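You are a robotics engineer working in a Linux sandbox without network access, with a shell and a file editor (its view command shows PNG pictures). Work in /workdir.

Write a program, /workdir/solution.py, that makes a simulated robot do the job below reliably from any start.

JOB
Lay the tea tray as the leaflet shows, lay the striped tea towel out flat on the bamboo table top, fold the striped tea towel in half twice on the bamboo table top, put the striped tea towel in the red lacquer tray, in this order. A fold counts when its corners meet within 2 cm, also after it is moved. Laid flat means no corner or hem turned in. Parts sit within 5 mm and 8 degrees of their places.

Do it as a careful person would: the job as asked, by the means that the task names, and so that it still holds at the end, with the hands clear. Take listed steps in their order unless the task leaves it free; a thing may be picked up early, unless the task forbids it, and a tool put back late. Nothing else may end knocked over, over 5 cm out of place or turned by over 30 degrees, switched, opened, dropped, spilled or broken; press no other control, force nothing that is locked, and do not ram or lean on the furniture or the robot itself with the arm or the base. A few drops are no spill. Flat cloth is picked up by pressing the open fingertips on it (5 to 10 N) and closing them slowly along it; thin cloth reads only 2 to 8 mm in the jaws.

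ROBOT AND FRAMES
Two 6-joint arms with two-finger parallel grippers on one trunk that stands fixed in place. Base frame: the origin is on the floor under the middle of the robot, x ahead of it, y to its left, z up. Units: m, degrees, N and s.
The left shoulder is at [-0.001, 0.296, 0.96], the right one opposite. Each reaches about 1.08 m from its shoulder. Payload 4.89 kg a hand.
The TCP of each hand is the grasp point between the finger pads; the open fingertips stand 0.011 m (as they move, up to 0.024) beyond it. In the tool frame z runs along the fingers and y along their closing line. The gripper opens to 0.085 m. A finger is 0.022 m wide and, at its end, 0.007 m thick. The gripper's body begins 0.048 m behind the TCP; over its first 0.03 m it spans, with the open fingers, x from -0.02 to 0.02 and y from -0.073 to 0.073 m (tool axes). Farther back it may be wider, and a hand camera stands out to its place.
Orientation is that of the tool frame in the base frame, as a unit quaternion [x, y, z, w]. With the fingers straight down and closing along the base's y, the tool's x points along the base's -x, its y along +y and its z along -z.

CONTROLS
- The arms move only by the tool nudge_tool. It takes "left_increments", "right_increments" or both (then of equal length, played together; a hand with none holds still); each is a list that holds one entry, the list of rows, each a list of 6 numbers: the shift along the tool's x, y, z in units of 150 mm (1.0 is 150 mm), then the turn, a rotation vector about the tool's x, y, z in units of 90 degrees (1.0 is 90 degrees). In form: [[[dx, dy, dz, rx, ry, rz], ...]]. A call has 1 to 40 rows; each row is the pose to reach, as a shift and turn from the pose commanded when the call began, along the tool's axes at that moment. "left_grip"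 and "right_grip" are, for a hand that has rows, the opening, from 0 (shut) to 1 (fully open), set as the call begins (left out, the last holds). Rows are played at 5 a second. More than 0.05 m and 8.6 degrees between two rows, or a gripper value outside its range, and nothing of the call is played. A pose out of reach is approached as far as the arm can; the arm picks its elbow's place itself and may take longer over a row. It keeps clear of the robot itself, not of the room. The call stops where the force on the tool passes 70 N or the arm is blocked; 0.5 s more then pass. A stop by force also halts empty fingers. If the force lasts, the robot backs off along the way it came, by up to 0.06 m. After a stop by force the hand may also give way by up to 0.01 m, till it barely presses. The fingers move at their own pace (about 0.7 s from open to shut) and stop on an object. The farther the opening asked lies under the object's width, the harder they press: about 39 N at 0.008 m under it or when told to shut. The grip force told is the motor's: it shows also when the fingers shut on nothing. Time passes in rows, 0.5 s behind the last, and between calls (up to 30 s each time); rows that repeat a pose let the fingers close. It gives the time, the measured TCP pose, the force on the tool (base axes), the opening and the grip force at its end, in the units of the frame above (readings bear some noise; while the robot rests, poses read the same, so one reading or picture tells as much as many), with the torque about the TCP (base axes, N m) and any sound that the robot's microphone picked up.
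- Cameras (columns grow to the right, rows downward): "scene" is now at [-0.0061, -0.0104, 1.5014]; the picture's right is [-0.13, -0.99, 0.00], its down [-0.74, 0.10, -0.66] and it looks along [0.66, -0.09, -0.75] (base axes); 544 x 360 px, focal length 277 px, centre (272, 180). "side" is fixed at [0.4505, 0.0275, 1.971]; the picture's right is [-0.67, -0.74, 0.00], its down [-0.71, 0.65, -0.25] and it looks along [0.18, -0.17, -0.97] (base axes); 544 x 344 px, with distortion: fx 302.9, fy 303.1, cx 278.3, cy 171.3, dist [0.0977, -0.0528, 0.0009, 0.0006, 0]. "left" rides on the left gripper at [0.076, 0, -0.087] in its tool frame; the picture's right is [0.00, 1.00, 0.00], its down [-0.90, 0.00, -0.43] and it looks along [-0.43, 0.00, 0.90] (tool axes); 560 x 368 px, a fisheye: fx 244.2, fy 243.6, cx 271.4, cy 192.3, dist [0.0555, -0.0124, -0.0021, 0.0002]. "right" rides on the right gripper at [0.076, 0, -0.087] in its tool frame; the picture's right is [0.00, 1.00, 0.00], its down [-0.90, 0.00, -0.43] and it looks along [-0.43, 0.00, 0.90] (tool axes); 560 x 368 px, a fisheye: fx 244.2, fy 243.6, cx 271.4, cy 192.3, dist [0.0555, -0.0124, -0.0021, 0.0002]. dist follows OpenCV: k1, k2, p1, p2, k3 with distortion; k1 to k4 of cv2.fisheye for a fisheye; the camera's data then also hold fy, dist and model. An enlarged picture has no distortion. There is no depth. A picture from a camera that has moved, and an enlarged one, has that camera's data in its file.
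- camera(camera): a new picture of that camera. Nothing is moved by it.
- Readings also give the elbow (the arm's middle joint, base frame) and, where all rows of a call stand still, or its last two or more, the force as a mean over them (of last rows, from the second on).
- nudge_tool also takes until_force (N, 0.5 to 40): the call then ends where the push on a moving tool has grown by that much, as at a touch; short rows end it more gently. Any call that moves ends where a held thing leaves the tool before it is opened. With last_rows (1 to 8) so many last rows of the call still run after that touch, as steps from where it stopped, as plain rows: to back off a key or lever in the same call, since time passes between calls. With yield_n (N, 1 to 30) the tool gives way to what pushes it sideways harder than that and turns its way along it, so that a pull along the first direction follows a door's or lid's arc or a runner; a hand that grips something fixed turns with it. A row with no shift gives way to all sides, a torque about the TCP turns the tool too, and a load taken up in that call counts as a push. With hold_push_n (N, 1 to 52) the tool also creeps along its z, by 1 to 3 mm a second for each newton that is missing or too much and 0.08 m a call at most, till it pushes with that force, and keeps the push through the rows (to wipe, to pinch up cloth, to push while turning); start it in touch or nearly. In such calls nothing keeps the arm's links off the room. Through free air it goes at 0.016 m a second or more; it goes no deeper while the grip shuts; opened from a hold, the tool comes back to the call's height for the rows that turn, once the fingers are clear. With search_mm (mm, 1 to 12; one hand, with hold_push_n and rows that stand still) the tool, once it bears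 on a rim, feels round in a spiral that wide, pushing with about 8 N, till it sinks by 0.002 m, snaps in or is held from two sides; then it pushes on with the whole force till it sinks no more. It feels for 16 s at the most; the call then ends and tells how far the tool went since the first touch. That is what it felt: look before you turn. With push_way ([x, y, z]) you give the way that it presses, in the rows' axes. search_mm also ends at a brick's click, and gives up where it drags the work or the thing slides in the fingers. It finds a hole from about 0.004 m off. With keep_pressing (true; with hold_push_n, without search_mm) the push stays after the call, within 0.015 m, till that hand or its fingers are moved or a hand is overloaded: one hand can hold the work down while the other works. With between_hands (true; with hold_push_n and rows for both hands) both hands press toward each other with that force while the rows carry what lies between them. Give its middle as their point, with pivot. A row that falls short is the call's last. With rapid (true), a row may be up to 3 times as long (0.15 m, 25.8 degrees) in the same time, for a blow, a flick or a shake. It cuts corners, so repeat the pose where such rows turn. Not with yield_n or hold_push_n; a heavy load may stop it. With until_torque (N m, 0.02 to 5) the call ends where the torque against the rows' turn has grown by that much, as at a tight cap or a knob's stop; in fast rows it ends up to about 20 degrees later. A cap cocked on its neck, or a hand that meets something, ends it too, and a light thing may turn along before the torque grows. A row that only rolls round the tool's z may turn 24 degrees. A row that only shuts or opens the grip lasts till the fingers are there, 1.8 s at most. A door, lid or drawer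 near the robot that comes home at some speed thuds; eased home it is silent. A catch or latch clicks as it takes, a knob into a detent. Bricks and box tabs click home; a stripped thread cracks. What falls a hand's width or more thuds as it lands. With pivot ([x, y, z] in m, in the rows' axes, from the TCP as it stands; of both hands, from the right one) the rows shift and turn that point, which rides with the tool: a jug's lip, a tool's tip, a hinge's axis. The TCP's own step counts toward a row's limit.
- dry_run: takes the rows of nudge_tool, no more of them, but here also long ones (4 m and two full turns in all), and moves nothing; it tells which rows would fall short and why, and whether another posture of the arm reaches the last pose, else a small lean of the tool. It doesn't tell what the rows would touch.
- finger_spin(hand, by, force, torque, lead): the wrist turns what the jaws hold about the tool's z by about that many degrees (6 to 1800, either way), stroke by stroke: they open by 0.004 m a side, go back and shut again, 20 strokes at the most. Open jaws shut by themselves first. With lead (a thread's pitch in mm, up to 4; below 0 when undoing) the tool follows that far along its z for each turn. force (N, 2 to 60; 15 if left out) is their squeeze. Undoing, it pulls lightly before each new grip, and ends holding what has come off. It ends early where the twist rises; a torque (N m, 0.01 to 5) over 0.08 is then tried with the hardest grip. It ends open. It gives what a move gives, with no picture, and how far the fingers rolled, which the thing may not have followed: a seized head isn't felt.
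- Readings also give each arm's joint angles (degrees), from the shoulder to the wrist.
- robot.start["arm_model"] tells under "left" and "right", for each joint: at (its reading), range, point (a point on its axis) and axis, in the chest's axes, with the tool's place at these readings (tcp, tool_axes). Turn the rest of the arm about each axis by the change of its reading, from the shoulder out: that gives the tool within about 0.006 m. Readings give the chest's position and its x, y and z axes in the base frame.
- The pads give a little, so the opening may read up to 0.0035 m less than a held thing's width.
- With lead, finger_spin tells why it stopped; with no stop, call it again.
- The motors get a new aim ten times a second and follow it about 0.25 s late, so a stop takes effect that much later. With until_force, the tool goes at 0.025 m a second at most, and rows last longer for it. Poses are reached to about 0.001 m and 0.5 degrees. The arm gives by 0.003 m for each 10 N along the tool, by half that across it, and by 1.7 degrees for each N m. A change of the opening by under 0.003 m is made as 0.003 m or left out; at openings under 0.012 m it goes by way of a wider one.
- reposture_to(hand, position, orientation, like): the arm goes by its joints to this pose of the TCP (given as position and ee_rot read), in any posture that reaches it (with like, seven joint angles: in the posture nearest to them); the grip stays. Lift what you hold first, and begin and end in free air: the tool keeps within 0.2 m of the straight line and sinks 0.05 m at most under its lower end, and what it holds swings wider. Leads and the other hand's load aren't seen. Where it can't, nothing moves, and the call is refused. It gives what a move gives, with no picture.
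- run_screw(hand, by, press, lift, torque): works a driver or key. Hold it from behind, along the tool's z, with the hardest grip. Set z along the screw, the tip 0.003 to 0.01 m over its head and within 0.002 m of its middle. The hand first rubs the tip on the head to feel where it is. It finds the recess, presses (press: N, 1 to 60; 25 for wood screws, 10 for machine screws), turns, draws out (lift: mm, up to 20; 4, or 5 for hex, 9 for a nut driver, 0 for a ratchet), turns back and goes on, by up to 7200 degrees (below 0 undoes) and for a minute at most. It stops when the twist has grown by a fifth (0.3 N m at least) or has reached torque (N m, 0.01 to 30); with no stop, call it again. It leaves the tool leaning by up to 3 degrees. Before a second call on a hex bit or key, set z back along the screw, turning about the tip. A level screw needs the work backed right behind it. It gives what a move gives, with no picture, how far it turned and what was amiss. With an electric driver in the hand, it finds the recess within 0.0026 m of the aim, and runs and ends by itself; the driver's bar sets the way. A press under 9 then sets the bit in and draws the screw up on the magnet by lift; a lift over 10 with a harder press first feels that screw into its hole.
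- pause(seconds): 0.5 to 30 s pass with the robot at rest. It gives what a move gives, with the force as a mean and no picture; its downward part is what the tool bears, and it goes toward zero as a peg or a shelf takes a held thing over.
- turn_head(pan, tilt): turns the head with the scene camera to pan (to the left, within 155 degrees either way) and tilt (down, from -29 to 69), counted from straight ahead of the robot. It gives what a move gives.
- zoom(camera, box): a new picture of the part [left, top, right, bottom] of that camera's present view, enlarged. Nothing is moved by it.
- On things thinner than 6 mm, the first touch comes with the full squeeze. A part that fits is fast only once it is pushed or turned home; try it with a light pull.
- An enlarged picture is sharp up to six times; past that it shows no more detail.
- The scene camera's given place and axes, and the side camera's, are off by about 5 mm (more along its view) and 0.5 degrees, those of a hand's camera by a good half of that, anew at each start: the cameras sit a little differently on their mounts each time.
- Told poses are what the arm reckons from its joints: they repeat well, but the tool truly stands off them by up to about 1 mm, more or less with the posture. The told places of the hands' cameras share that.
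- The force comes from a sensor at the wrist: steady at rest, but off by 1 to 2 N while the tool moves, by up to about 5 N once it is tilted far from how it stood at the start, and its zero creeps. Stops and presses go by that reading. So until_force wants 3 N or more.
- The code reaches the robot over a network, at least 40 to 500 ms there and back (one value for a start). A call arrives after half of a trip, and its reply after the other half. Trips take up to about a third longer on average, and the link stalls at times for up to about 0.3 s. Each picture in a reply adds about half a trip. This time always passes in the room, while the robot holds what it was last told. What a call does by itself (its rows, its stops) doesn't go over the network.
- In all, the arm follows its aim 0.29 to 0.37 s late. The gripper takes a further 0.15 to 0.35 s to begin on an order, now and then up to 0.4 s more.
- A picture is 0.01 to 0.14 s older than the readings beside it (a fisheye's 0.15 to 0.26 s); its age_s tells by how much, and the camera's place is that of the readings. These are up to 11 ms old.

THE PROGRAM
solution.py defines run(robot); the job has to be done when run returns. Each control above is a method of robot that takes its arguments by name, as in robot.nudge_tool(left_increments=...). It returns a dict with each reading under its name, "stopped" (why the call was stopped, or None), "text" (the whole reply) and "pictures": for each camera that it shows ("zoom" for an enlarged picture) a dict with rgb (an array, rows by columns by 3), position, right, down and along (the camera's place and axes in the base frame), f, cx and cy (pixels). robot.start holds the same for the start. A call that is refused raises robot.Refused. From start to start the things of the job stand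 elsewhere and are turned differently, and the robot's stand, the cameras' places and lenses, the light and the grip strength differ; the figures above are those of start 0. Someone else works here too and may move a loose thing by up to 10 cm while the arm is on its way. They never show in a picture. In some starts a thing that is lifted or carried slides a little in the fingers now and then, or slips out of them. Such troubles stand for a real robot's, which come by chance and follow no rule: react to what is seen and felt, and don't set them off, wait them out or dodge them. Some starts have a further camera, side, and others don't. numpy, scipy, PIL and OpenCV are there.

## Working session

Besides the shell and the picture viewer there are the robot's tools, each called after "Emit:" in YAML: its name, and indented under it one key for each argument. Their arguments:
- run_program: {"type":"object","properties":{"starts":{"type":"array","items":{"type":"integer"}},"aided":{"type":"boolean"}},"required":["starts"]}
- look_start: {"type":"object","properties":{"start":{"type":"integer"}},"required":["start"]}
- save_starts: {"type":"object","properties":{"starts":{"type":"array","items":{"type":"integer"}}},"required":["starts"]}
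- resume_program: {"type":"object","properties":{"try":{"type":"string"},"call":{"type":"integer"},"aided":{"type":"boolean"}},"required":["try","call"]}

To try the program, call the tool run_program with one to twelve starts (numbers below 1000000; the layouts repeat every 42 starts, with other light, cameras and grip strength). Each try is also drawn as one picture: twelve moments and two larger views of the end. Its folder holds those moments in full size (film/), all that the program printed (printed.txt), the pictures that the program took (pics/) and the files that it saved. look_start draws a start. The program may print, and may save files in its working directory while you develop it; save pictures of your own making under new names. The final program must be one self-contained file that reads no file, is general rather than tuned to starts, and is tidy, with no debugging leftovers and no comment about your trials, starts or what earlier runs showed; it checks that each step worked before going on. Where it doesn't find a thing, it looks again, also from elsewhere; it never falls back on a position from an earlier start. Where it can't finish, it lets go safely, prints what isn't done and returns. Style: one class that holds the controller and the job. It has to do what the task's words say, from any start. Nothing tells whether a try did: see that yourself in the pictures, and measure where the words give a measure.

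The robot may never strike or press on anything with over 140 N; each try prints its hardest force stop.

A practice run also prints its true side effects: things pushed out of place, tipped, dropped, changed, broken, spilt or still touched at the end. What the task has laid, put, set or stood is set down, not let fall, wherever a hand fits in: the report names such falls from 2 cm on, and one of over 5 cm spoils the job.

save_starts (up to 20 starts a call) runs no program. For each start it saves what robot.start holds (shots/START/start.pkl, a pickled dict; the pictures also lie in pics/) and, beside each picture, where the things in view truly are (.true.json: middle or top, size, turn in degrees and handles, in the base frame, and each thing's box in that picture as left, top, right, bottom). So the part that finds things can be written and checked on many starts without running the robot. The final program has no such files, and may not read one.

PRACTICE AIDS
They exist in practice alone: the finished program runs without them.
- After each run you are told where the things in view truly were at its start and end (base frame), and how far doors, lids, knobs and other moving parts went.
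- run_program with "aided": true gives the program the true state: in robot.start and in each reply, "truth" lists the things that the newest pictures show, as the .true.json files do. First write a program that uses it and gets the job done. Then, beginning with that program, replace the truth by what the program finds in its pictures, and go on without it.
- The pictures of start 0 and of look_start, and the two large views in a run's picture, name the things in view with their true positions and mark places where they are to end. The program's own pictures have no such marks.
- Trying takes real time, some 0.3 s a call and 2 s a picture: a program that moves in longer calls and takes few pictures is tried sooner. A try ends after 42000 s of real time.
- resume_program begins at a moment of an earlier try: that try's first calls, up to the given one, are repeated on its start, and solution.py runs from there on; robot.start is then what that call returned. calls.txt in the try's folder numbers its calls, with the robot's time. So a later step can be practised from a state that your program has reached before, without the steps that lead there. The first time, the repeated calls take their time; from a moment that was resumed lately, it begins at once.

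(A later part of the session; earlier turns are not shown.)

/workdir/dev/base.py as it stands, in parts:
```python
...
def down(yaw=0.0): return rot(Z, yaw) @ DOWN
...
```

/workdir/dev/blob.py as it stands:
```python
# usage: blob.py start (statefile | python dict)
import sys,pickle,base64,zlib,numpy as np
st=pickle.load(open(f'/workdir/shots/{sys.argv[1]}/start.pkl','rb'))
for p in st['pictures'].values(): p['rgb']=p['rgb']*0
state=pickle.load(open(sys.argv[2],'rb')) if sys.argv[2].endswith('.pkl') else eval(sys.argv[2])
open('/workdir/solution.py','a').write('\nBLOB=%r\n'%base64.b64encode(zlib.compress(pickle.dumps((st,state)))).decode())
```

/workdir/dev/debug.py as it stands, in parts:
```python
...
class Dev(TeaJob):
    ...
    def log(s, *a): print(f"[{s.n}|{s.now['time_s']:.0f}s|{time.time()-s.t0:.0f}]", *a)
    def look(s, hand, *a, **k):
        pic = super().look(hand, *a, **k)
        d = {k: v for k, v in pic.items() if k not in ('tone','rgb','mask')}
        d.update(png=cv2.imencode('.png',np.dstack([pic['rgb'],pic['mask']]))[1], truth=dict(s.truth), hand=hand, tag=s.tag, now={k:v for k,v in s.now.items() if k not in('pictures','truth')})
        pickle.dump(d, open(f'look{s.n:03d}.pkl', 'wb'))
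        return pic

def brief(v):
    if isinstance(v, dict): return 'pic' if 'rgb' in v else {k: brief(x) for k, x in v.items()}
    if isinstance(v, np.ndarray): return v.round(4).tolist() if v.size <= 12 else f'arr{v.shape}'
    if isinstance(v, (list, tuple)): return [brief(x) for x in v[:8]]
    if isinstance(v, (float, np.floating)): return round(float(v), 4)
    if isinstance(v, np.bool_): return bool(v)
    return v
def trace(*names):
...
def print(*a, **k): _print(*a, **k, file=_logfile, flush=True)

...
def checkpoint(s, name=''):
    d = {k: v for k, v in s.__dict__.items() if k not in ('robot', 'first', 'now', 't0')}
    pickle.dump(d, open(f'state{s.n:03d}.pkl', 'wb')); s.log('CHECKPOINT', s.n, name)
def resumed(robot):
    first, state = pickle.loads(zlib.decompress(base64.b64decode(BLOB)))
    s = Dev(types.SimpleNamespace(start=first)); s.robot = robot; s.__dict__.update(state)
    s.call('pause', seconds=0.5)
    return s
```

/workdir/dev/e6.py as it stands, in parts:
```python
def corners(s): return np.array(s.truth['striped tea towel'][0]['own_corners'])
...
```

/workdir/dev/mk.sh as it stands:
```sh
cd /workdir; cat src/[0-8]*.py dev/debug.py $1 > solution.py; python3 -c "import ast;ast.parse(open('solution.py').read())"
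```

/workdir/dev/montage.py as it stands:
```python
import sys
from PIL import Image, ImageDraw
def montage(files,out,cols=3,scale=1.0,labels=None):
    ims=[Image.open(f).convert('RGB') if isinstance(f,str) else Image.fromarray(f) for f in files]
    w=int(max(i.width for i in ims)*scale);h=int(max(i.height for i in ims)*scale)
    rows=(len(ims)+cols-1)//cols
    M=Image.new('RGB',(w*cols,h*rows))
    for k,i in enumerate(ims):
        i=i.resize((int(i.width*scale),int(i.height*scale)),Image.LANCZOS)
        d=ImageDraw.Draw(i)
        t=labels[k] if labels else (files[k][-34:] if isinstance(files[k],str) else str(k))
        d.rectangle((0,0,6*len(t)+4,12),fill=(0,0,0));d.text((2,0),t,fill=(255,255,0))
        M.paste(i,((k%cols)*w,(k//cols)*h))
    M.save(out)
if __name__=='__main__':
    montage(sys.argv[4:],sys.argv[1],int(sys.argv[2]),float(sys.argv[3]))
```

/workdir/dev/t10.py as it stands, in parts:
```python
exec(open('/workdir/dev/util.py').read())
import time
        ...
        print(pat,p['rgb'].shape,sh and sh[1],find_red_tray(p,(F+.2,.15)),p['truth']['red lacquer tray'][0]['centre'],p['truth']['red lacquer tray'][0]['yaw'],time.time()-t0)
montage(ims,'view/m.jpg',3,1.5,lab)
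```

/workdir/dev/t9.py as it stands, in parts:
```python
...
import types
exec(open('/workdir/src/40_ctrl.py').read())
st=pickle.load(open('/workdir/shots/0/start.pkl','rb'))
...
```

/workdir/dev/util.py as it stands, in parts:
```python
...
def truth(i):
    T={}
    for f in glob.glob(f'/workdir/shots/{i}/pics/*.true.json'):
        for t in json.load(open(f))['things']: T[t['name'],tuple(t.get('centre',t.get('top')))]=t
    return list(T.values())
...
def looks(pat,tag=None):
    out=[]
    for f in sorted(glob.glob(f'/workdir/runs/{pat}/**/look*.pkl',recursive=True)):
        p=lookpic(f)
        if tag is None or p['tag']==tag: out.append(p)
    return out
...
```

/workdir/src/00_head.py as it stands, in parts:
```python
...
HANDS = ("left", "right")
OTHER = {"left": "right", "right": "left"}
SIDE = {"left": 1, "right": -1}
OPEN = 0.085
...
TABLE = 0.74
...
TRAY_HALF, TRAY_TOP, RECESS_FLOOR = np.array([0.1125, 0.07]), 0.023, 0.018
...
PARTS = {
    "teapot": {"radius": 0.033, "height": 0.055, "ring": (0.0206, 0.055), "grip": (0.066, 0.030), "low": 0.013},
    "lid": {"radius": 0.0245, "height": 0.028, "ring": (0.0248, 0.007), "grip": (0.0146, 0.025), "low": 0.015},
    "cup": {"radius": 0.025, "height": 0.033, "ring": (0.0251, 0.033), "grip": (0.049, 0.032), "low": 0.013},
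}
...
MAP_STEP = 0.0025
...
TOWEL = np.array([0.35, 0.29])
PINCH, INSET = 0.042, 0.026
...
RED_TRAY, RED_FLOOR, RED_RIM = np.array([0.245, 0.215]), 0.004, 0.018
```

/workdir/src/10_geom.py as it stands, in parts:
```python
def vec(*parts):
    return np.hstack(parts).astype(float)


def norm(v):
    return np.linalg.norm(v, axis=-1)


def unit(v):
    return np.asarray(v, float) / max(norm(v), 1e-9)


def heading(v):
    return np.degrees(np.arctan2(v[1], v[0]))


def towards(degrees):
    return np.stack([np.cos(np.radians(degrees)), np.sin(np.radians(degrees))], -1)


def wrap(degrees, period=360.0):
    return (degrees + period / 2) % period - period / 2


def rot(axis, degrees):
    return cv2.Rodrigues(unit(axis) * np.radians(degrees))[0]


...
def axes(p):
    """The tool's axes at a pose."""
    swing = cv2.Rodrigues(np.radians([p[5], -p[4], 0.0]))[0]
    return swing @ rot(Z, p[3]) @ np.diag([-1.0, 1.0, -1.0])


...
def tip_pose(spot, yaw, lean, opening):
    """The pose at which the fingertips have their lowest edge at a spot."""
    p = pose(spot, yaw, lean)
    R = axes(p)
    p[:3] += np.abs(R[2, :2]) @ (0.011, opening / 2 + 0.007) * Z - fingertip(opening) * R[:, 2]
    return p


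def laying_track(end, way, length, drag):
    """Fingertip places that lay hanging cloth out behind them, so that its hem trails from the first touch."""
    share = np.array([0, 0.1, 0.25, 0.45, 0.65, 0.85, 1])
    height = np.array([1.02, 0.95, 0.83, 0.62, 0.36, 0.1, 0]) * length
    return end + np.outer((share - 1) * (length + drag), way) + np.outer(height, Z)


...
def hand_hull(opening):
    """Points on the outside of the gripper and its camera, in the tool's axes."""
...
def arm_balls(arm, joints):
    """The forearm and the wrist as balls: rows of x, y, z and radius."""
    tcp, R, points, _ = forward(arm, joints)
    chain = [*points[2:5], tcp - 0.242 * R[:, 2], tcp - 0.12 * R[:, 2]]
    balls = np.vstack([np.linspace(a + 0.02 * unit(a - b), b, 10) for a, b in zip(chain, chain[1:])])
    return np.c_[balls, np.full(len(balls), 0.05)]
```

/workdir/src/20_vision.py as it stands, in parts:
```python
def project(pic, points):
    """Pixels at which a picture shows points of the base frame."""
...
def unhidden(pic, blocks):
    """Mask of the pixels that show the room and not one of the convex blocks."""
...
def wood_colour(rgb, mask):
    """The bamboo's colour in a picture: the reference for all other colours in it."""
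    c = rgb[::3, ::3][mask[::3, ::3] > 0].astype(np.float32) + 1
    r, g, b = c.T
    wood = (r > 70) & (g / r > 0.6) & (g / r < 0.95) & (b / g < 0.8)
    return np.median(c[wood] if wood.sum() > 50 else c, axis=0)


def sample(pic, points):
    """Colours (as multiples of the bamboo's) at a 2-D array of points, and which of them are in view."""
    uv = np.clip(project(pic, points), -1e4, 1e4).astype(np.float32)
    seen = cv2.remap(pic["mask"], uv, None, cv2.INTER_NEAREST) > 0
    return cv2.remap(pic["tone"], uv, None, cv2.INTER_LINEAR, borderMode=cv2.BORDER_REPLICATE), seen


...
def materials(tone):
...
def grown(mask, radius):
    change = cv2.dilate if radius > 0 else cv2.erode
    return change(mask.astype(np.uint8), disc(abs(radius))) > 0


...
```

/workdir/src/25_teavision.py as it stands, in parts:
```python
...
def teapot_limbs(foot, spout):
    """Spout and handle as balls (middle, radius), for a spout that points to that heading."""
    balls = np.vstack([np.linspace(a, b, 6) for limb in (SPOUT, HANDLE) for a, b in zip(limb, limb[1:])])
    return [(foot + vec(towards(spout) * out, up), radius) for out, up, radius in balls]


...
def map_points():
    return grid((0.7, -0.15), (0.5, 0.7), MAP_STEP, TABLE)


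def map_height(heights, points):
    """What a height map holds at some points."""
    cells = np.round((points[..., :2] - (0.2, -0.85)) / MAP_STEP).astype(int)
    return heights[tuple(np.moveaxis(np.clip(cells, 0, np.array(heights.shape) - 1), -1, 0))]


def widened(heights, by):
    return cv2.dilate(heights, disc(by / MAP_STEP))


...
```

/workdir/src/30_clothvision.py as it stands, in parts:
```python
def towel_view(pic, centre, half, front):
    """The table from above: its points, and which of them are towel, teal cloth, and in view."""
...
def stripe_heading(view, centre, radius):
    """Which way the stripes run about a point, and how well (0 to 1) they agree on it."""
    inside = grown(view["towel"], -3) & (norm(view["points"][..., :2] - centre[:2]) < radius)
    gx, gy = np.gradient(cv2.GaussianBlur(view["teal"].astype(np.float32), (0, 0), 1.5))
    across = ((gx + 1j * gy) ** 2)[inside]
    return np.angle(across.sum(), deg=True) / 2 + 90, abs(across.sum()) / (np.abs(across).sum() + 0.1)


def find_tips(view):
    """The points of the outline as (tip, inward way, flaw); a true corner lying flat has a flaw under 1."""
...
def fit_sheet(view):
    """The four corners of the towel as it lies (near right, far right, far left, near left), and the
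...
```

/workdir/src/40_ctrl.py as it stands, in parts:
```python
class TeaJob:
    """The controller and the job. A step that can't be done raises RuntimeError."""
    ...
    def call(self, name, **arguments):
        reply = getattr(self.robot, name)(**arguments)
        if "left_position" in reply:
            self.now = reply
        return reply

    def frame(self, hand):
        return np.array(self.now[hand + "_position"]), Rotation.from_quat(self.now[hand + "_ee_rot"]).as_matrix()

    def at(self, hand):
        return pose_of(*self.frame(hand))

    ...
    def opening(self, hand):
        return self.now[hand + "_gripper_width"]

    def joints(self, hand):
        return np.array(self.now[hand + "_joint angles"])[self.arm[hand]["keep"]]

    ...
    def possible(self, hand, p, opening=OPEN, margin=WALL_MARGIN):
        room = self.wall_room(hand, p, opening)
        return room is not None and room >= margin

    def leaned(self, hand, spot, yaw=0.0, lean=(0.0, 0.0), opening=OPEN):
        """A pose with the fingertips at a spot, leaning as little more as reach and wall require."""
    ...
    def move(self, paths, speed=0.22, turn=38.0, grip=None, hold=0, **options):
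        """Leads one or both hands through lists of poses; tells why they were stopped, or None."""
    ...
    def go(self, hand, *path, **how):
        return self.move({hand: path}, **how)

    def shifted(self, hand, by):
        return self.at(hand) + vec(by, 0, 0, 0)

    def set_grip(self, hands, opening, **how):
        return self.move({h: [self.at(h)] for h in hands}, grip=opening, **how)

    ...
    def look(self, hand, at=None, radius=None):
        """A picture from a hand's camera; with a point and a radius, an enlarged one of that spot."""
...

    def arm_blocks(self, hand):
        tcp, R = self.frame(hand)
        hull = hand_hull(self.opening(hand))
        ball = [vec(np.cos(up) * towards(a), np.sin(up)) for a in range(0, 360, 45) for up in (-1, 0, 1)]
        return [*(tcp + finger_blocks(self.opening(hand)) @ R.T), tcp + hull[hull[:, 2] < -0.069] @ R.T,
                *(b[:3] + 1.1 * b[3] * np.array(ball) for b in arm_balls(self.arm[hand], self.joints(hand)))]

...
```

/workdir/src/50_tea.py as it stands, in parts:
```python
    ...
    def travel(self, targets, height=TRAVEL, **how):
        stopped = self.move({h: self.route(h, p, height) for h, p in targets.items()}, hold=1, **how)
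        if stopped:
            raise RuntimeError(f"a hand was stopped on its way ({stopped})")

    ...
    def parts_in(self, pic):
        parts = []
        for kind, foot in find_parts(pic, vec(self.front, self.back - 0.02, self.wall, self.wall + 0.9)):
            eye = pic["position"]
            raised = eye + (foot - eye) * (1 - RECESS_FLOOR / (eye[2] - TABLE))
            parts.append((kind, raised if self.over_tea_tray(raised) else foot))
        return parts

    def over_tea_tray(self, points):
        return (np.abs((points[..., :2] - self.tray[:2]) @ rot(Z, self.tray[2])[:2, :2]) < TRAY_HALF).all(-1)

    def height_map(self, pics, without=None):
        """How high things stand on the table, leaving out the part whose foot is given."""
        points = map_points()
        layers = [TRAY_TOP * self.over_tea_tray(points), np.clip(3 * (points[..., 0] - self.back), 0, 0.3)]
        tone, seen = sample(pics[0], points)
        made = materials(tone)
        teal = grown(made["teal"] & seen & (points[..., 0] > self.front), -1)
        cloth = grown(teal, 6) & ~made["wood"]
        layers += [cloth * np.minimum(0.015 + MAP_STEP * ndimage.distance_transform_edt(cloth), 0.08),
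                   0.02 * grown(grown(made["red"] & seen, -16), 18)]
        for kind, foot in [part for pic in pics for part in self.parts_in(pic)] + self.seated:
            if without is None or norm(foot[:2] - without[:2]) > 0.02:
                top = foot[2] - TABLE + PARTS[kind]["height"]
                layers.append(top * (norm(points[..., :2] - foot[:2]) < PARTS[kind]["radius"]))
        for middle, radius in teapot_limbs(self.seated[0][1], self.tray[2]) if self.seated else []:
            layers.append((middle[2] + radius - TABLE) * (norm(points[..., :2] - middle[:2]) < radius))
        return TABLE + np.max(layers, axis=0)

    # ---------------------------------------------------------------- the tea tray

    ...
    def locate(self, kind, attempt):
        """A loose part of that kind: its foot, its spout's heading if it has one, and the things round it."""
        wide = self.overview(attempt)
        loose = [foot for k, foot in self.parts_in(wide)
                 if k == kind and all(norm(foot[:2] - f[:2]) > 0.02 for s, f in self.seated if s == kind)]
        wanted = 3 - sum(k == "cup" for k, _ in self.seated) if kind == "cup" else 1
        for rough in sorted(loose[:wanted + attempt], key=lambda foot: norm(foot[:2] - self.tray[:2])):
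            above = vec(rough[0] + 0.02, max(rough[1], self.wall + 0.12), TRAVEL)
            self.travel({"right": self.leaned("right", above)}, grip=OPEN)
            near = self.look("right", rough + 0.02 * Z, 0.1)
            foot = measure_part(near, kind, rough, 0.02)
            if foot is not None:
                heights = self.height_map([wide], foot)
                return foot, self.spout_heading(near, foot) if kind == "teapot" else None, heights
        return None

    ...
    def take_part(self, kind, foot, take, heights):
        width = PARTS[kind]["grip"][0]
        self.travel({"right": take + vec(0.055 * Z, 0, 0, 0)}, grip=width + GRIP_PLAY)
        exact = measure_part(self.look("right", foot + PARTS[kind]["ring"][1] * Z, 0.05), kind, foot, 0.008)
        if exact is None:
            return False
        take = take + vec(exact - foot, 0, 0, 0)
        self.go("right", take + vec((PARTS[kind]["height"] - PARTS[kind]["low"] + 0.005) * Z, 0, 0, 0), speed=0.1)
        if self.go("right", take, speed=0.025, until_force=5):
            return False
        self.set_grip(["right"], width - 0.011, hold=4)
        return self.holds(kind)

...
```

```bash
cd /workdir && cat > src/60_cloth.py <<'E'

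    # ---------------------------------------------------------------- handling cloth

    def look_down(self, hand, centre, height, radius, yaw=0.0):
        """An enlarged picture of a spot on the table, from a camera that stands that high over it."""
        spot = vec(centre + (0.076 - 0.1 * height) * towards(yaw), TABLE + height - 0.1)
        spot[1] = max(spot[1], self.wall + 0.15)
        self.travel({hand: self.leaned(hand, spot, yaw)}, TABLE + 0.11, grip=OPEN)
        return self.look(hand, vec(centre, TABLE), radius)

    def see_towel(self, hand, centre, height, radius, yaw=0.0):
        return towel_view(self.look_down(hand, centre, height, radius, yaw), centre, radius, self.front)

    def rest(self, hand):
        self.travel({hand: self.leaned(hand, vec(self.front + 0.05, self.wall + 0.52 + 0.33 * SIDE[hand], 1.0))})

    def survey(self):
        self.rest("left")
        return self.see_towel("right", vec(self.front + 0.2, self.lane), 0.47, 0.31)

    def find_red_tray(self):
        for x, y in ((0.22, 0.77), (0.15, 0.72), (0.32, 0.8), (0.22, 0.65)):
            centre = vec(self.front + x, self.wall + y)
            self.red_tray = find_red_tray(self.look_down("left", centre, 0.45, 0.33), centre)
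            if self.red_tray:
                return self.red_tray
        raise RuntimeError("the red tray was not found")

    def find_lane(self):
        """Finds the middle of the free strip between the two trays."""
        middle, turn = self.find_red_tray()
        self.lane = (self.tray[1] + TRAY_HALF[0] + middle[1] - np.abs(towards(90 - turn)) @ RED_TRAY / 2) / 2

    def obstacles(self):
        points, (middle, turn) = map_points(), self.red_tray
        in_red_tray = (np.abs((points[..., :2] - middle) @ rot(Z, turn)[:2, :2]) < RED_TRAY / 2).all(-1)
        return widened(np.maximum(self.fixtures(), TABLE + RED_RIM * in_red_tray), 0.008)

    def pinch_pose(self, hand, spot, ridge, yaw=0.0, tilt=0.0):
        """The pose that pinches up a ridge with that heading, as near to a yaw and a tilt as can be, or None."""
        ground, yaw = self.obstacles(), yaw + wrap(ridge - yaw, 180)
        changes = [(turn, more) for turn in range(-45, 46, 15) for more in range(-40, 41, 10) if abs(tilt + more) < 46]
        for turn, more in sorted(changes, key=lambda change: np.hypot(1.5 * change[0], change[1])):
            p = tip_pose(vec(spot, TABLE + 0.002), yaw + turn, towards(yaw + turn) * (tilt + more), PINCH)
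            hull = p[:3] + hand_hull(PINCH) @ axes(p).T
            if (hull[:, 2] > map_height(ground, hull)).all() and self.possible(hand, p + vec(0.04 * Z, 0, 0, 0), PINCH):
                return p
        return None

    def pinch(self, poses):
        """Presses the open fingertips on the cloth and shuts them along it."""
        if any(p is None for p in poses.values()):
            raise RuntimeError("the towel lies where it can't be pinched")
        self.travel({h: p + vec(0.04 * Z, 0, 0, 0) for h, p in poses.items()}, TABLE + 0.1, grip=PINCH)
        self.move({h: [p + vec(0.003 * Z, 0, 0, 0)] for h, p in poses.items()}, speed=0.05)
        self.set_grip(poses, PINCH, hold=3, hold_push_n=7)
        self.set_grip(poses, 0, hold=5, hold_push_n=7)
        self.check_hold(poses)

    def holding(self):
        return [h for h in HANDS if 0.0008 < self.opening(h) < 0.025]

    def check_hold(self, hands):
        if set(hands) - set(self.holding()):
            raise RuntimeError("the towel is not in the fingers")

    def carry(self, paths, speed=0.2, **how):
        stopped = self.move(paths, speed, **how)
        self.check_hold(paths)
        if stopped and "until_force" not in how:
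            raise RuntimeError(f"the towel was held up ({stopped})")

    def let_go(self, hands):
        self.set_grip(hands, PINCH, hold=3)
        self.move({h: [self.shifted(h, 0.06 * Z)] for h in hands}, speed=0.1)

    def take_tip(self, hand, tip, inward, yaw):
        """Looks at a point of the towel from close by, and pinches it."""
        yaw += np.clip(wrap(heading(inward) - yaw, 180), -60, 60)
        tips = [t for t in find_tips(self.see_towel(hand, tip, 0.21, 0.085, yaw)) if norm(t[0] - tip) < 0.03]
        if not tips:
            raise RuntimeError("the towel's corner is no longer there")
        tip, inward, _ = min(tips, key=lambda t: norm(t[0] - tip))
        self.pinch({hand: self.pinch_pose(hand, tip + INSET * inward, heading(inward), yaw)})

    def side_by_side(self, track, span, yaws, lean=(0.0, 0.0)):
        return {h: [self.leaned(h, spot + SIDE[h] * span / 2 * Y, yaws[h], lean, 0) for spot in track] for h in HANDS}

    def hang_taut(self, spot, span, yaws):
        """Lifts the towel between both hands and draws it taut; tells how far apart they then are."""
        self.carry({h: [self.shifted(h, 0.05 * Z), *path]
                    for h, path in self.side_by_side([spot], span - 0.06, yaws).items()}, hold=2)
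        self.carry(self.side_by_side([spot], span + 0.02, yaws), speed=0.015, until_force=3.5)
        return self.tip("left")[1] - self.tip("right")[1] - 0.006

    def put_towel_down(self):
        """Lays whatever hangs in the fingers on the free strip, and lets go."""
        hands = self.holding()
        for hand in set(HANDS) - set(hands):
            self.let_go([hand])
            self.rest(hand)
        if hands:
            middle = np.mean([self.tip(h) for h in hands], axis=0)
            track = [vec(middle[:2], TABLE + 0.46), vec(self.front + 0.24, self.lane + 0.03, TABLE + 0.46),
                     vec(self.front + 0.08, self.lane + 0.03, TABLE + 0.03)]
            self.move({h: [self.leaned(h, spot + (self.tip(h) - middle) * (1, 1, 0), self.at(h)[3], opening=0)
                           for spot in track] for h in hands})
            self.let_go(hands)

    # ---------------------------------------------------------------- spreading the towel

    def drag_out(self, hand):
        """Lets the towel hang from one hand and draws it out sideways; the other takes the corner that trails."""
        other, way = OTHER[hand], SIDE[hand] * Y
        first = vec(self.front + 0.13, self.lane + 0.03, TABLE) - 0.09 * way
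        track = [first + a * way + b * Z for a, b in ((0.03, 0.47), (0, 0.46), (0.07, 0.41), (0.38, 0.12))]
        self.carry({hand: [self.shifted(hand, 0.1 * Z),
                           *(self.leaned(hand, spot, -70 * SIDE[hand], opening=0) for spot in track)]})
        tips = find_tips(self.see_towel(other, first[:2] + 0.03 * way[:2], 0.33, 0.22, -40 * SIDE[other]))
        if not tips:
            raise RuntimeError("the towel shows no corner")
        tip, inward, _ = max(tips, key=lambda t: norm(t[0] - self.tip(hand)[:2]))
        self.take_tip(other, tip, inward, -70 * SIDE[other])

    def take_diagonal(self, view):
        """Gets two opposite corners into the hands, whatever the towel's shape."""
        tips = sorted(find_tips(view), key=lambda t: t[2])
        for tip, inward, _ in tips:
            if self.pinch_pose("right", tip + INSET * inward, heading(inward), 30) is not None:
                self.take_tip("right", tip, inward, 30)
                break
        self.check_hold(["right"])
        self.drag_out("right")
        self.let_go(["right"])
        self.drag_out("left")

    def take_short_edge(self):
        """Lays the towel down doubled along its diagonal; one hand changes over to the upper half's corner."""
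        yaws, depth = {"left": -90, "right": 90}, TOWEL.prod() / norm(TOWEL)
        track = laying_track(vec(self.front + 0.015, self.lane + 0.06, TABLE + 0.025), -X, depth, 0.05)
        span = self.hang_taut(track[0], norm(TOWEL) - 2 * INSET, yaws)
        self.carry(self.side_by_side(track, span, yaws), speed=0.15)
        middle = track[-1, :2] + (0.09, 0)
        view = towel_view(self.look_ahead(vec(middle, TABLE), 0.25), middle, 0.15, self.front)
        taker = "left" if wrap(stripe_heading(view, middle, 0.09)[0], 180) > 0 else "right"
        self.let_go([taker])
        kept = self.tip(OTHER[taker])[:2]
        peak = kept + (depth - 0.015, SIDE[taker] * (TOWEL[1] ** 2 / norm(TOWEL) - INSET))
        tips = [t for t in find_tips(self.see_towel(taker, peak, 0.3, 0.17, -30 * SIDE[taker]))
                if norm(t[0] - peak) < 0.06]
        if not tips:
            raise RuntimeError("the towel's third corner was not found")
        self.take_tip(taker, *min(tips, key=lambda t: norm(t[0] - peak))[:2], 0)

    def draw_over_edge(self):
        """Lets the towel hang in front of the table and draws it in over the edge, which smooths it."""
        yaws = {h: self.at(h)[3] + wrap(45 * SIDE[h] - self.at(h)[3], 180) for h in HANDS}
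        edge = vec(self.front, self.lane, TABLE)
        span = self.hang_taut(edge + (0.1, 0, 0.37), TOWEL[1] - 0.055, yaws)
        track = edge + [(-0.06, 0, 0.36), (-0.06, 0, 0.14), (0.06, 0, 0.04), (0.2, 0, 0.025), (TOWEL[0], 0, 0.008)]
        paths = self.side_by_side(track[:2], span, yaws)
        for hand, path in self.side_by_side(track[2:], span, yaws, vec(15, 0)).items():
            paths[hand] += path
        self.carry(paths, speed=0.15)
        self.let_go(HANDS)

    # ---------------------------------------------------------------- folding the towel

    def fold(self, ends, grips, way, length, spine):
        """Pinches the towel at both ends of its middle line, lets the halves hang together and lays them down."""
        middle = np.mean(list(ends.values()), axis=0)
        offsets = {h: end - middle - 0.02 * unit(end - middle) for h, end in ends.items()}
        self.pinch({h: self.pinch_pose(h, middle + offsets[h], heading(offsets[h]), *grips[h]) for h in HANDS})
        turn = wrap(heading(way) + 90 - heading(offsets["left"]), 180)
        track = [vec(middle, TABLE + length), *laying_track(vec(spine, TABLE + 0.008), way, length - 0.015, 0.04)]
        R, paths = rot(Z, turn), {}
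        for hand in HANDS:
            held = self.at(hand)
            paths[hand] = [self.leaned(hand, spot + R @ vec(offsets[hand], 0), held[3] + turn, held[4:], 0) for spot in track]
        self.carry({h: path[:2] for h, path in paths.items()}, speed=0.12, hold=4)
        self.carry({h: path[2:] for h, path in paths.items()}, speed=0.12)
        self.let_go(HANDS)

    def fold_lengthwise(self, corners):
        ends = {"left": corners[[0, 3]].mean(0), "right": corners[[1, 2]].mean(0)}
        self.fold(ends, {"left": (0, 20), "right": (0, 0)}, -Y, TOWEL[1] / 2, vec(self.front + 0.19, self.lane - 0.025))

    def fold_across(self, corners):
        ends = {"left": corners[[2, 3]].mean(0), "right": corners[[0, 1]].mean(0)}
        self.fold(ends, {"left": (-90, 20), "right": (90, 10)}, -X, TOWEL[0] / 2, vec(self.front + 0.07, self.lane + 0.03))

    def put_in_tray(self, corners):
        middle, turn = self.find_red_tray()
        spine, ridge = corners[[0, 3]].mean(0), heading(corners[3] - corners[0])
        self.rest("right")
        self.pinch({"left": self.pinch_pose("left", spine + INSET * towards(ridge - 90), ridge, -90)})
        length, way = TOWEL[0] / 2 - INSET - 0.015, -vec(towards(turn), 0)
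        end = vec(middle, TABLE + RED_FLOOR + 0.006) + (length - TOWEL[0] / 4) * way
        track = laying_track(end, way, length, 0.03)
        yaw = self.at("left")[3] + turn + 90 - ridge
        path = [self.leaned("left", spot, yaw, opening=0) for spot in [track[0] + 0.03 * Z, *track]]
        self.carry({"left": [self.shifted("left", (0.06, 0, length + 0.04)), path[0]]}, speed=0.12, hold=4)
        self.carry({"left": path[1:]}, speed=0.1)
        self.let_go(["left"])
E
python3 - <<'P'
t=open('src/50_tea.py').read()
a=t.index('    def height_map'); b=t.index('    # ---------------------------------------------------------------- the tea tray')
t=t[:a]+'''    def fixtures(self, loose=()):
        """How high the tea tray, the leaflet, the seated parts and some loose ones stand."""
        points = map_points()
        layers = [TRAY_TOP * self.over_tea_tray(points), np.clip(3 * (points[..., 0] - self.back), 0, 0.3)]
        for kind, foot in [*loose, *self.seated]:
            top = foot[2] - TABLE + PARTS[kind]["height"]
            layers.append(top * (norm(points[..., :2] - foot[:2]) < PARTS[kind]["radius"]))
        for middle, radius in teapot_limbs(self.seated[0][1], self.tray[2]) if self.seated else []:
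            layers.append((middle[2] + radius - TABLE) * (norm(points[..., :2] - middle[:2]) < radius))
        return TABLE + np.max(layers, axis=0)

    def height_map(self, pic, without):
        """How high things stand on the table, leaving out the part whose foot is given."""
        points = map_points()
        tone, seen = sample(pic, points)
        made = materials(tone)
        teal = grown(made["teal"] & seen & (points[..., 0] > self.front), -1)
        cloth = grown(teal, 6) & ~made["wood"]
        heap = cloth * np.minimum(0.015 + MAP_STEP * ndimage.distance_transform_edt(cloth), 0.08)
        lacquer = 0.02 * grown(grown(made["red"] & seen, -16), 18)
        loose = [part for part in self.parts_in(pic) if norm(part[1][:2] - without[:2]) > 0.02]
        return np.maximum(self.fixtures(loose), TABLE + np.maximum(heap, lacquer))

'''+t[b:]
t=t.replace('self.height_map([wide], foot)','self.height_map(wide, foot)')
open('src/50_tea.py','w').write(t)
c=open('src/40_ctrl.py').read()
c=c.replace('''    def arm_blocks(''','''    def look_ahead(self, at, radius):
        """An enlarged picture of a spot from the head's camera."""
        wide = self.first["pictures"]["scene"]
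        size = np.array(wide["rgb"].shape[1::-1])
        half = wide["f"] * radius / norm(at - wide["position"])
        middle = np.clip(project(wide, at), half, size - half)
        pic = self.call("zoom", camera="scene", box=[int(v) for v in vec(middle - half, middle + half)])["pictures"]["zoom"]
        ahead = [b for h in HANDS for b in self.arm_blocks(h) if ((b - pic["position"]) @ pic["along"]).min() > 0.02]
        pic["mask"] = unhidden(pic, ahead)
        pic["tone"] = (pic["rgb"].astype(np.float32) + 1) / wood_colour(pic["rgb"], pic["mask"])
        return pic

    def arm_blocks(''')
open('src/40_ctrl.py','w').write(c)
d=open('dev/debug.py').read()
d=d.replace('''    def look(s, hand, *a, **k):
        pic = super().look(hand, *a, **k)
''','''    def look(s, hand, *a, **k): return s.keep(super().look(hand, *a, **k), hand)
    def look_ahead(s, *a): return s.keep(super().look_ahead(*a), 'scene')
    def gap(s):
        B=[np.vstack([arm_balls(s.arm[h],s.joints(h)),np.c_[s.frame(h)[0]+hand_hull(s.opening(h))@s.frame(h)[1].T,np.zeros(len(hand_hull(0)))]]) for h in HANDS]
        return (norm(B[0][:,None,:3]-B[1][None,:,:3])-B[0][:,3:]-B[1][:,3]).min()
    def play(s, rows, grip=None, **o):
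        r=super().play(rows,grip,**o)
        for h,p in rows.items():
            e=norm(s.at(h)[:3]-p[-1][:3])
            if e>.004 and not o: s.log('SHORT',h,brief(p[-1]),brief(s.at(h)),s.now['text'][:200].replace('\\n',' | '))
        if s.gap()<.015: s.log('GAP',s.gap())
        return r
    def cloth(s,tag):
        t=s.truth.get('striped tea towel')
        if t: s.log('TOWEL',tag,np.round((np.array(t[0]['own_corners'])-(s.front,s.wall,TABLE))*1000).astype(int).tolist(),t[0]['lies_open'],t[0]['top_z'],[s.opening(h) for h in HANDS])
    def snap(s,tag,z=.82):
        old,s.tag=s.tag,'snap'; s.look_ahead(vec(s.front+.17,s.wall+.5,z),.36); s.tag=old; s.cloth(tag)
    def keep(s, pic, hand):
''')
open('dev/debug.py','w').write(d)
P
cat > dev/e7.py <<'E'
trace('find_red_tray','take_tip','hang_taut','survey'); 
_carry=TeaJob.carry; _pinch=TeaJob.pinch
def carry(s,*a,**k):
    _carry(s,*a,**k); s.log('F',[s.now[h+'_force'] for h in HANDS]); s.snap('carry')
def pinch(s,p):
    try: _pinch(s,p)
    finally: s.log('pinch',brief(p),[s.opening(h) for h in p])
Dev.carry=carry; Dev.pinch=pinch
def sheet(s,tag):
    r=fit_sheet(s.survey()); s.cloth(tag); s.log('SHEET',brief(r[0]-(s.front,s.wall)),brief(norm(r[0]-np.roll(r[0],1,0))),brief(r[1])); checkpoint(s); return r[0]
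def run(robot):
    s=resumed(robot)
    try:
        s.find_lane(); s.take_diagonal(s.survey()); s.take_short_edge(); s.draw_over_edge()
        s.fold_lengthwise(sheet(s,'flat')); s.fold_across(sheet(s,'fold1')); s.put_in_tray(sheet(s,'fold2')); s.find_red_tray(); s.cloth('end')
    except Exception: print(traceback.format_exc())
E
sh dev/mk.sh dev/e7.py; python3 dev/blob.py 2 "$(cat dev/st2.txt)"
```

```text
(no output)
```

Emit:
resume_program:
  try: "007_start2"
  call: 91
  aided: true

```text
start 2: the program ran to its end; ended at 379 s after 103 calls; force stops 0; side effects: none; picture: runs/011_start2/film.png
truly, at the start (base frame, m): clay teapot middle [0.604, -0.494, 0.767], turned -87.0 degrees; teapot lid middle [0.499, -0.543, 0.754], turned -34.0 degrees; small tea cup middle [0.503, -0.316, 0.756], turned -95.0 degrees; small tea cup middle [0.572, -0.367, 0.756], turned -180.0 degrees; small tea cup middle [0.616, -0.247, 0.756], turned -159.0 degrees; striped tea towel middle [0.78, -0.132, 0.759], its own corners [[0.768, -0.012, 0.741], [0.74, -0.129, 0.742], [0.78, -0.25, 0.741], [0.836, -0.078, 0.76]], 22% lying open; bamboo table top top [0.784, -0.12, 0.74], turned -90.0 degrees; towel tray top [0.639, 0.199, 0.744], turned -103.0 degrees; red lacquer tray middle [0.639, 0.199, 0.749], turned -103.0 degrees; tea tray middle [0.734, -0.435, 0.751], turned -90.0 degrees
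truly, at the end (base frame, m): clay teapot middle [0.733, -0.496, 0.785], turned -90.0 degrees; teapot lid middle [0.734, -0.496, 0.82], turned -34.0 degrees; small tea cup middle [0.7, -0.356, 0.774], turned -95.0 degrees; small tea cup middle [0.76, -0.387, 0.774], turned -179.0 degrees; small tea cup middle [0.701, -0.42, 0.774], turned -160.0 degrees; striped tea towel middle [0.661, 0.174, 0.759], its own corners [[0.73, 0.111, 0.749], [0.721, 0.107, 0.748], [0.738, 0.164, 0.745], [0.737, 0.251, 0.745]], 22% lying open; bamboo table top top [0.784, -0.12, 0.74], turned -90.0 degrees; towel tray top [0.639, 0.199, 0.744], turned -103.0 degrees; red lacquer tray middle [0.639, 0.199, 0.749], turned -103.0 degrees; tea tray middle [0.734, -0.435, 0.751], turned -90.0 degrees
```

```bash
cd /workdir && cat > dev/lk.py <<'P'
# usage: lk.py runpattern cols width [first last] [tag]
exec(open('/workdir/dev/util.py').read())
a=sys.argv; lo,hi=(int(a[4]),int(a[5])) if len(a)>5 else (0,9999)
L=[p for p in looks(a[1]) if lo<=int(p['file'].split('look')[-1][:-4])<=hi and (len(a)<7 or p['tag'] in a[6].split(','))]; w=int(a[3])
im=lambda p:cv2.resize(p['rgb'],(w,w*p['rgb'].shape[0]//p['rgb'].shape[1]),interpolation=cv2.INTER_AREA)
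montage([im(p) for p in L],'view/m.jpg',int(a[2]),1,[p['file'].split('start')[-1][:-4].replace('look','')+' '+p['tag'] for p in L])
P
grep -v survey runs/011_start2/log.txt | cut -c1-220; python3 dev/lk.py 011_start2 7 260
```

```text
[94|162s|8] find_red_tray [] -> [[0.6421, 0.1959], -12.7244]
[103|183s|116] pinch {'right': [0.7405, -0.0446, 0.7649, -28.4428, 0.0, -0.0]} [0.0044]
[103|183s|116] take_tip ['right', [0.7181, -0.0291], [0.8785, -0.4778], 30] -> None
[104|190s|180] F [[0.7, 0.2, 0.6], [-0.5, 0.3, -0.9]]
[105|190s|181] TOWEL carry [[108, 194, 112], [154, 350, 1], [182, 475, 4], [103, 416, 28]] 0.25 0.874 [0.0853, 0.0027]
[113|204s|325] pinch {'left': [0.5905, -0.12, 0.7649, -76.9481, 0.0, -0.0]} [0.0036]
[113|204s|325] take_tip ['left', [0.5886, -0.0913], [0.2942, -0.9557], -70] -> None
[116|214s|430] F [[-0.3, -0.2, 0.5], [0.1, 0.2, -0.5]]
[117|214s|431] TOWEL carry [[145, 500, 1], [174, 682, 20], [128, 829, 95], [102, 561, 1]] 0.33 0.88 [0.0032, 0.0416]
[125|227s|562] pinch {'right': [0.6016, -0.0709, 0.7649, 46.2537, 0.0, 0.0]} [0.0024]
[125|227s|562] take_tip ['right', [0.5837, -0.0897], [0.6889, 0.7249], 70] -> None
[126|230s|592] F [[-0.5, 0.4, -0.1], [-0.2, 1.4, -0.4]]
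[127|230s|593] TOWEL carry [[288, 320, 252], [303, 570, 144], [303, 738, 229], [263, 481, 23]] 0.24 1.016 [0.0032, 0.0024]
[128|233s|623] F [[0.1, -1.2, 0.7], [-0.5, 0.8, -0.2]]
[129|233s|624] TOWEL carry [[289, 292, 254], [291, 607, 123], [308, 760, 229], [286, 486, 42]] 0.12 1.016 [0.0032, 0.0024]
[129|233s|624] hang_taut [[0.7253, -0.0699, 0.9928], 0.4025, {'left': -90, 'right': 90}] -> 0.3898
[130|237s|662] F [[0.0, -1.2, 0.6], [-0.2, 0.6, 0.0]]
[131|237s|663] TOWEL carry [[16, 294, 27], [137, 609, 2], [30, 762, 1], [218, 484, 6]] 0.49 0.788 [0.0032, 0.0024]
[142|255s|811] pinch {'left': [0.634, -0.1073, 0.7649, -6.0447, 0.0, -0.0]} [0.0016]
[142|255s|811] take_tip ['left', [0.6603, -0.1117], [-0.9929, 0.1194], 0] -> None
[143|259s|841] F [[-0.1, 0.1, 0.1], [0.4, -0.5, -0.6]]
[144|259s|843] TOWEL carry [[122, 351, 372], [115, 369, 69], [149, 576, 66], [90, 568, 355]] 0.16 1.12 [0.0016, 0.0024]
[145|262s|868] F [[-0.2, -1.9, 0.3], [-0.1, 2.1, -1.3]]
[146|262s|869] TOWEL carry [[121, 318, 372], [98, 342, 67], [99, 616, 63], [92, 597, 347]] 0.11 1.12 [0.0016, 0.0024]
[146|262s|869] hang_taut [[0.537, -0.1299, 1.11], 0.235, {'left': 45.0, 'right': 135.0}] -> 0.2369
[147|269s|932] F [[0.0, -0.2, 1.1], [-0.2, -0.1, -0.4]]
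[148|269s|934] TOWEL carry [[370, 323, 16], [30, 323, 1], [29, 618, 4], [344, 603, 1]] 0.89 0.763 [0.0016, 0.0024]
[153|281s|969] TOWEL flat [[370, 321, 6], [30, 323, 1], [29, 618, 4], [351, 603, 1]] 0.91 0.759 [0.0416, 0.0853]
[153|281s|969] SHEET [[0.0253, 0.3211], [0.3658, 0.3284], [0.3629, 0.5906], [0.0222, 0.6208]] [0.299699991941452, 0.34049999713897705, 0.2623000144958496, 0.34200000762939453] 0.0103
[153|281s|969] CHECKPOINT 153 
[157|295s|1053] pinch {'left': [0.4729, -0.1205, 0.7673, -1.9239, 19.9887, -0.6715], 'right': [0.7814, -0.1308, 0.7649, -1.9239, 0.0, -0.0]} [0.0027, 0.0027]
[158|299s|1093] SHORT right [0.7772, 0.0151, 0.9054, 0.3198, 0.3453, 0.1098] [0.7774, 0.0152, 0.9009, -0.1146, -0.1147, -0.1145] time_s: 298.8 | left_position: [0.4683, 0.0155, 0.9046] | left_ee_rot: [-0.001, 0.985, -0.0
[158|299s|1093] F [[1.4, -0.6, 0.7], [-0.4, -0.7, -0.5]]
[159|299s|1094] TOWEL carry [[370, 590, 4], [20, 612, 8], [14, 618, 5], [365, 597, 4]] 0.12 0.892 [0.0027, 0.0027]
[160|302s|1120] F [[1.1, 0.4, 1.3], [0.2, -0.6, 0.3]]
[161|302s|1121] TOWEL carry [[373, 563, 3], [17, 562, 3], [12, 570, 6], [367, 568, 3]] 0.48 0.762 [0.0027, 0.0027]
[166|312s|1147] TOWEL fold1 [[373, 563, 3], [17, 563, 3], [12, 570, 6], [367, 569, 2]] 0.49 0.755 [0.0416, 0.0853]
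[166|312s|1147] SHEET [[0.0146, 0.4265], [0.362, 0.4247], [0.3744, 0.5723], [0.0109, 0.576]] [0.14949999749660492, 0.3474999964237213, 0.14810000360012054, 0.3634999990463257] 0.008
[166|312s|1147] CHECKPOINT 166 
[170|326s|1263] pinch {'left': [0.6293, -0.029, 0.7673, -91.6716, -0.5834, -19.9915], 'right': [0.6258, -0.1494, 0.7665, 88.3283, 0.2917, 9.9957]} [0.0032, 0.0032]
[171|330s|1354] F [[1.0, -3.6, 0.9], [-0.3, 1.7, -0.7]]
[172|330s|1356] TOWEL carry [[286, 567, 6], [249, 550, 7], [243, 558, 11], [289, 570, 14]] 0.06 0.926 [0.0032, 0.0032]
[173|333s|1425] F [[1.3, -4.1, 4.9], [0.2, 3.5, 0.8]]
[174|333s|1426] TOWEL carry [[235, 567, 4], [233, 554, 1], [218, 567, 1], [234, 566, 6]] 0.24 0.767 [0.0036, 0.0032]
[179|346s|1466] TOWEL fold2 [[235, 567, 4], [232, 553, 1], [218, 566, 1], [234, 566, 6]] 0.26 0.757 [0.0416, 0.0853]
[179|346s|1466] SHEET [[0.0545, 0.4195], [0.2375, 0.4172], [0.2357, 0.5655], [0.0545, 0.571]] [0.15150000154972076, 0.18299999833106995, 0.14830000698566437, 0.18129999935626984] 0.0044
[179|346s|1466] CHECKPOINT 179 
[181|348s|1472] find_red_tray [] -> [[0.6431, 0.1962], -12.6804]
[186|362s|1541] pinch {'left': [0.5175, -0.0958, 0.7649, -90.0, -0.0, -0.0]} [0.0027]
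[187|368s|1597] F [[0.5, 0.3, 0.3], [0.1, -1.0, -0.6]]
[188|368s|1598] TOWEL carry [[281, 684, 5], [281, 680, 9], [312, 744, 5], [357, 824, 49]] 0.12 0.938 [0.0024, 0.0853]
[189|372s|1640] F [[1.9, -0.4, 2.8], [-0.6, -1.3, -0.5]]
[190|372s|1642] TOWEL carry [[291, 701, 11], [283, 699, 10], [301, 755, 5], [300, 842, 5]] 0.22 0.801 [0.0032, 0.0853]
[194|379s|1676] find_red_tray [] -> [[0.6418, 0.1962], -12.8043]
[194|379s|1676] TOWEL end [[293, 702, 9], [284, 698, 8], [301, 755, 5], [300, 842, 5]] 0.22 0.79 [0.0853, 0.0853]
```

View /workdir/view/m.jpg

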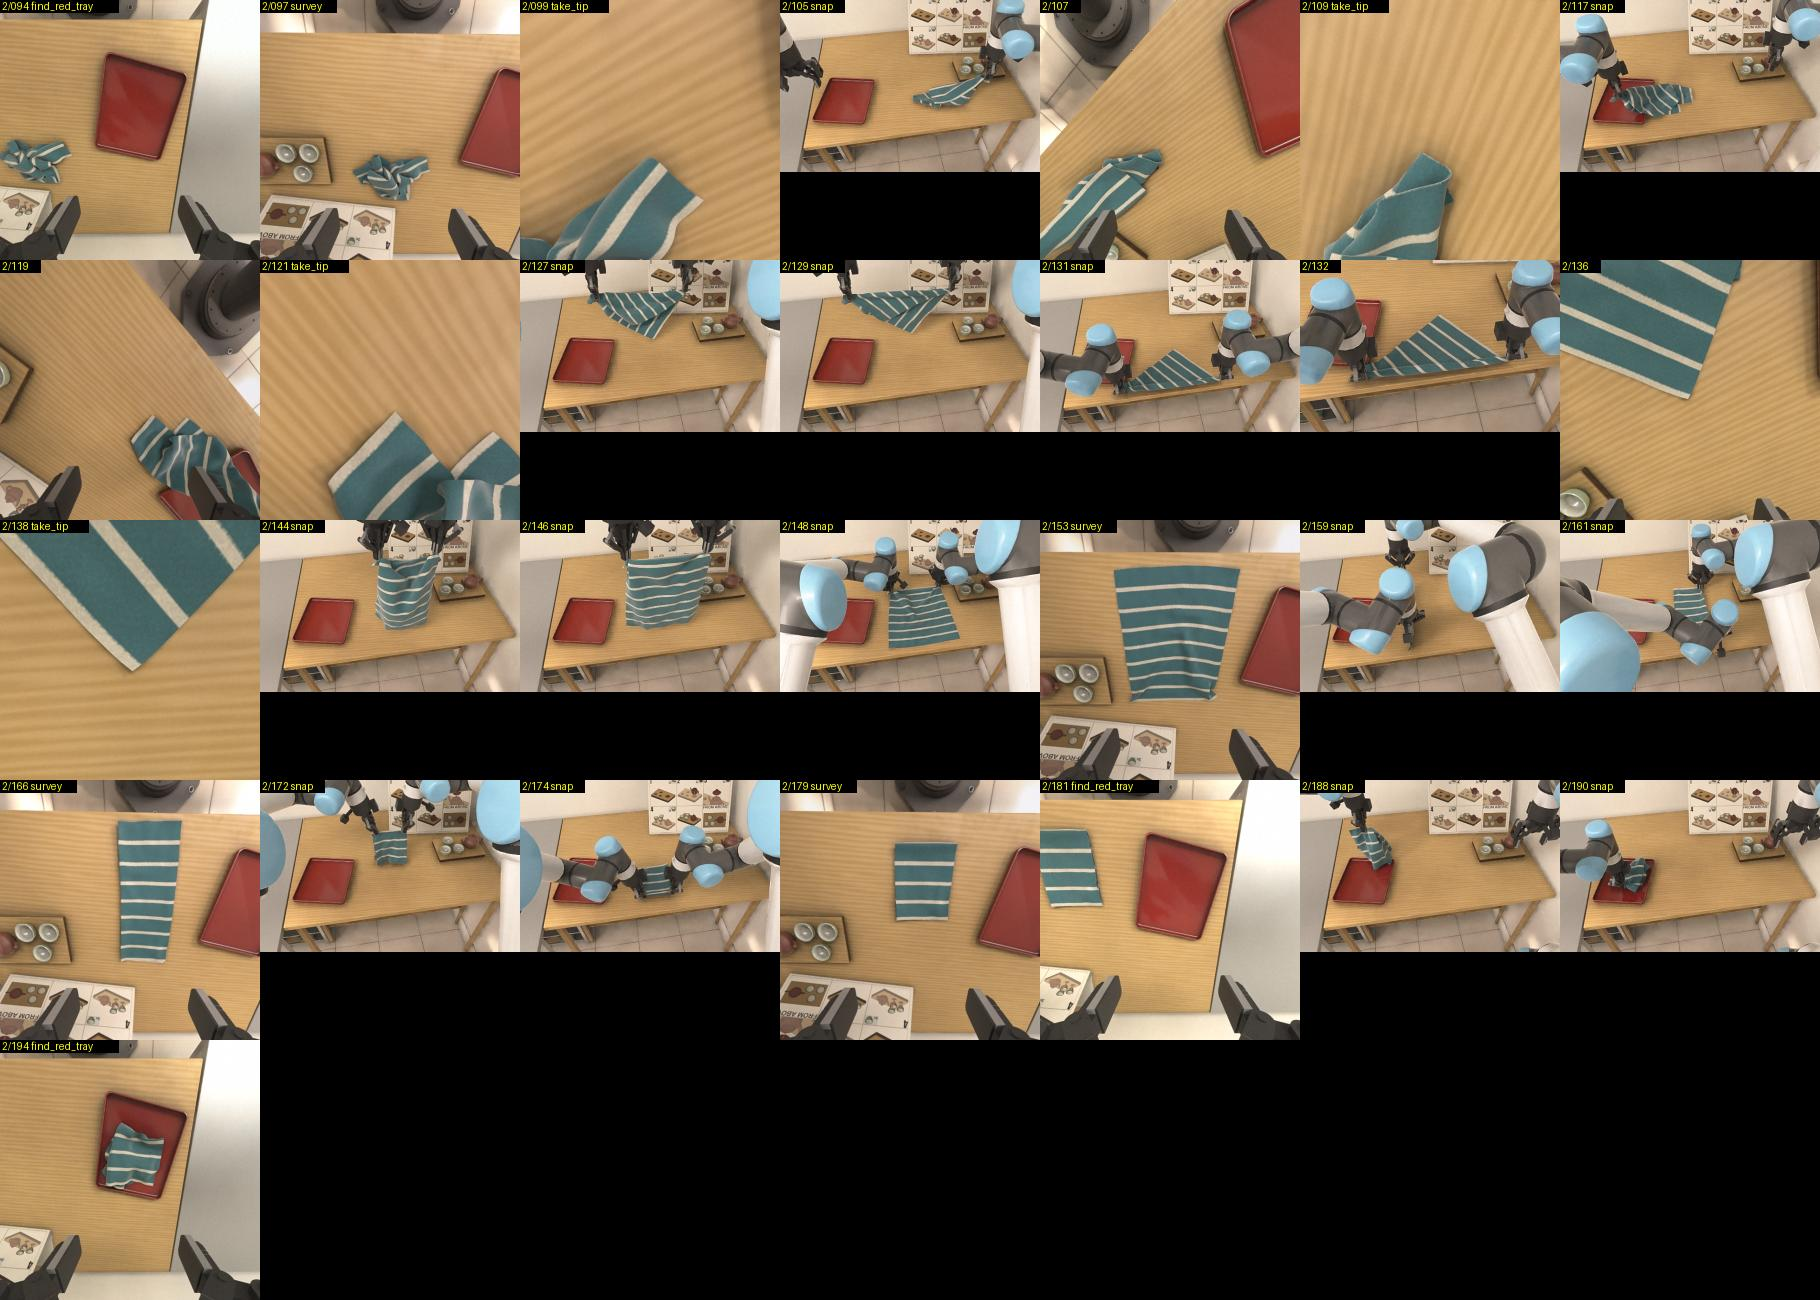

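```bash
cd /workdir
python3 dev/lk.py 011_start2 3 560 150 180 survey
```

```text
(no output)
```

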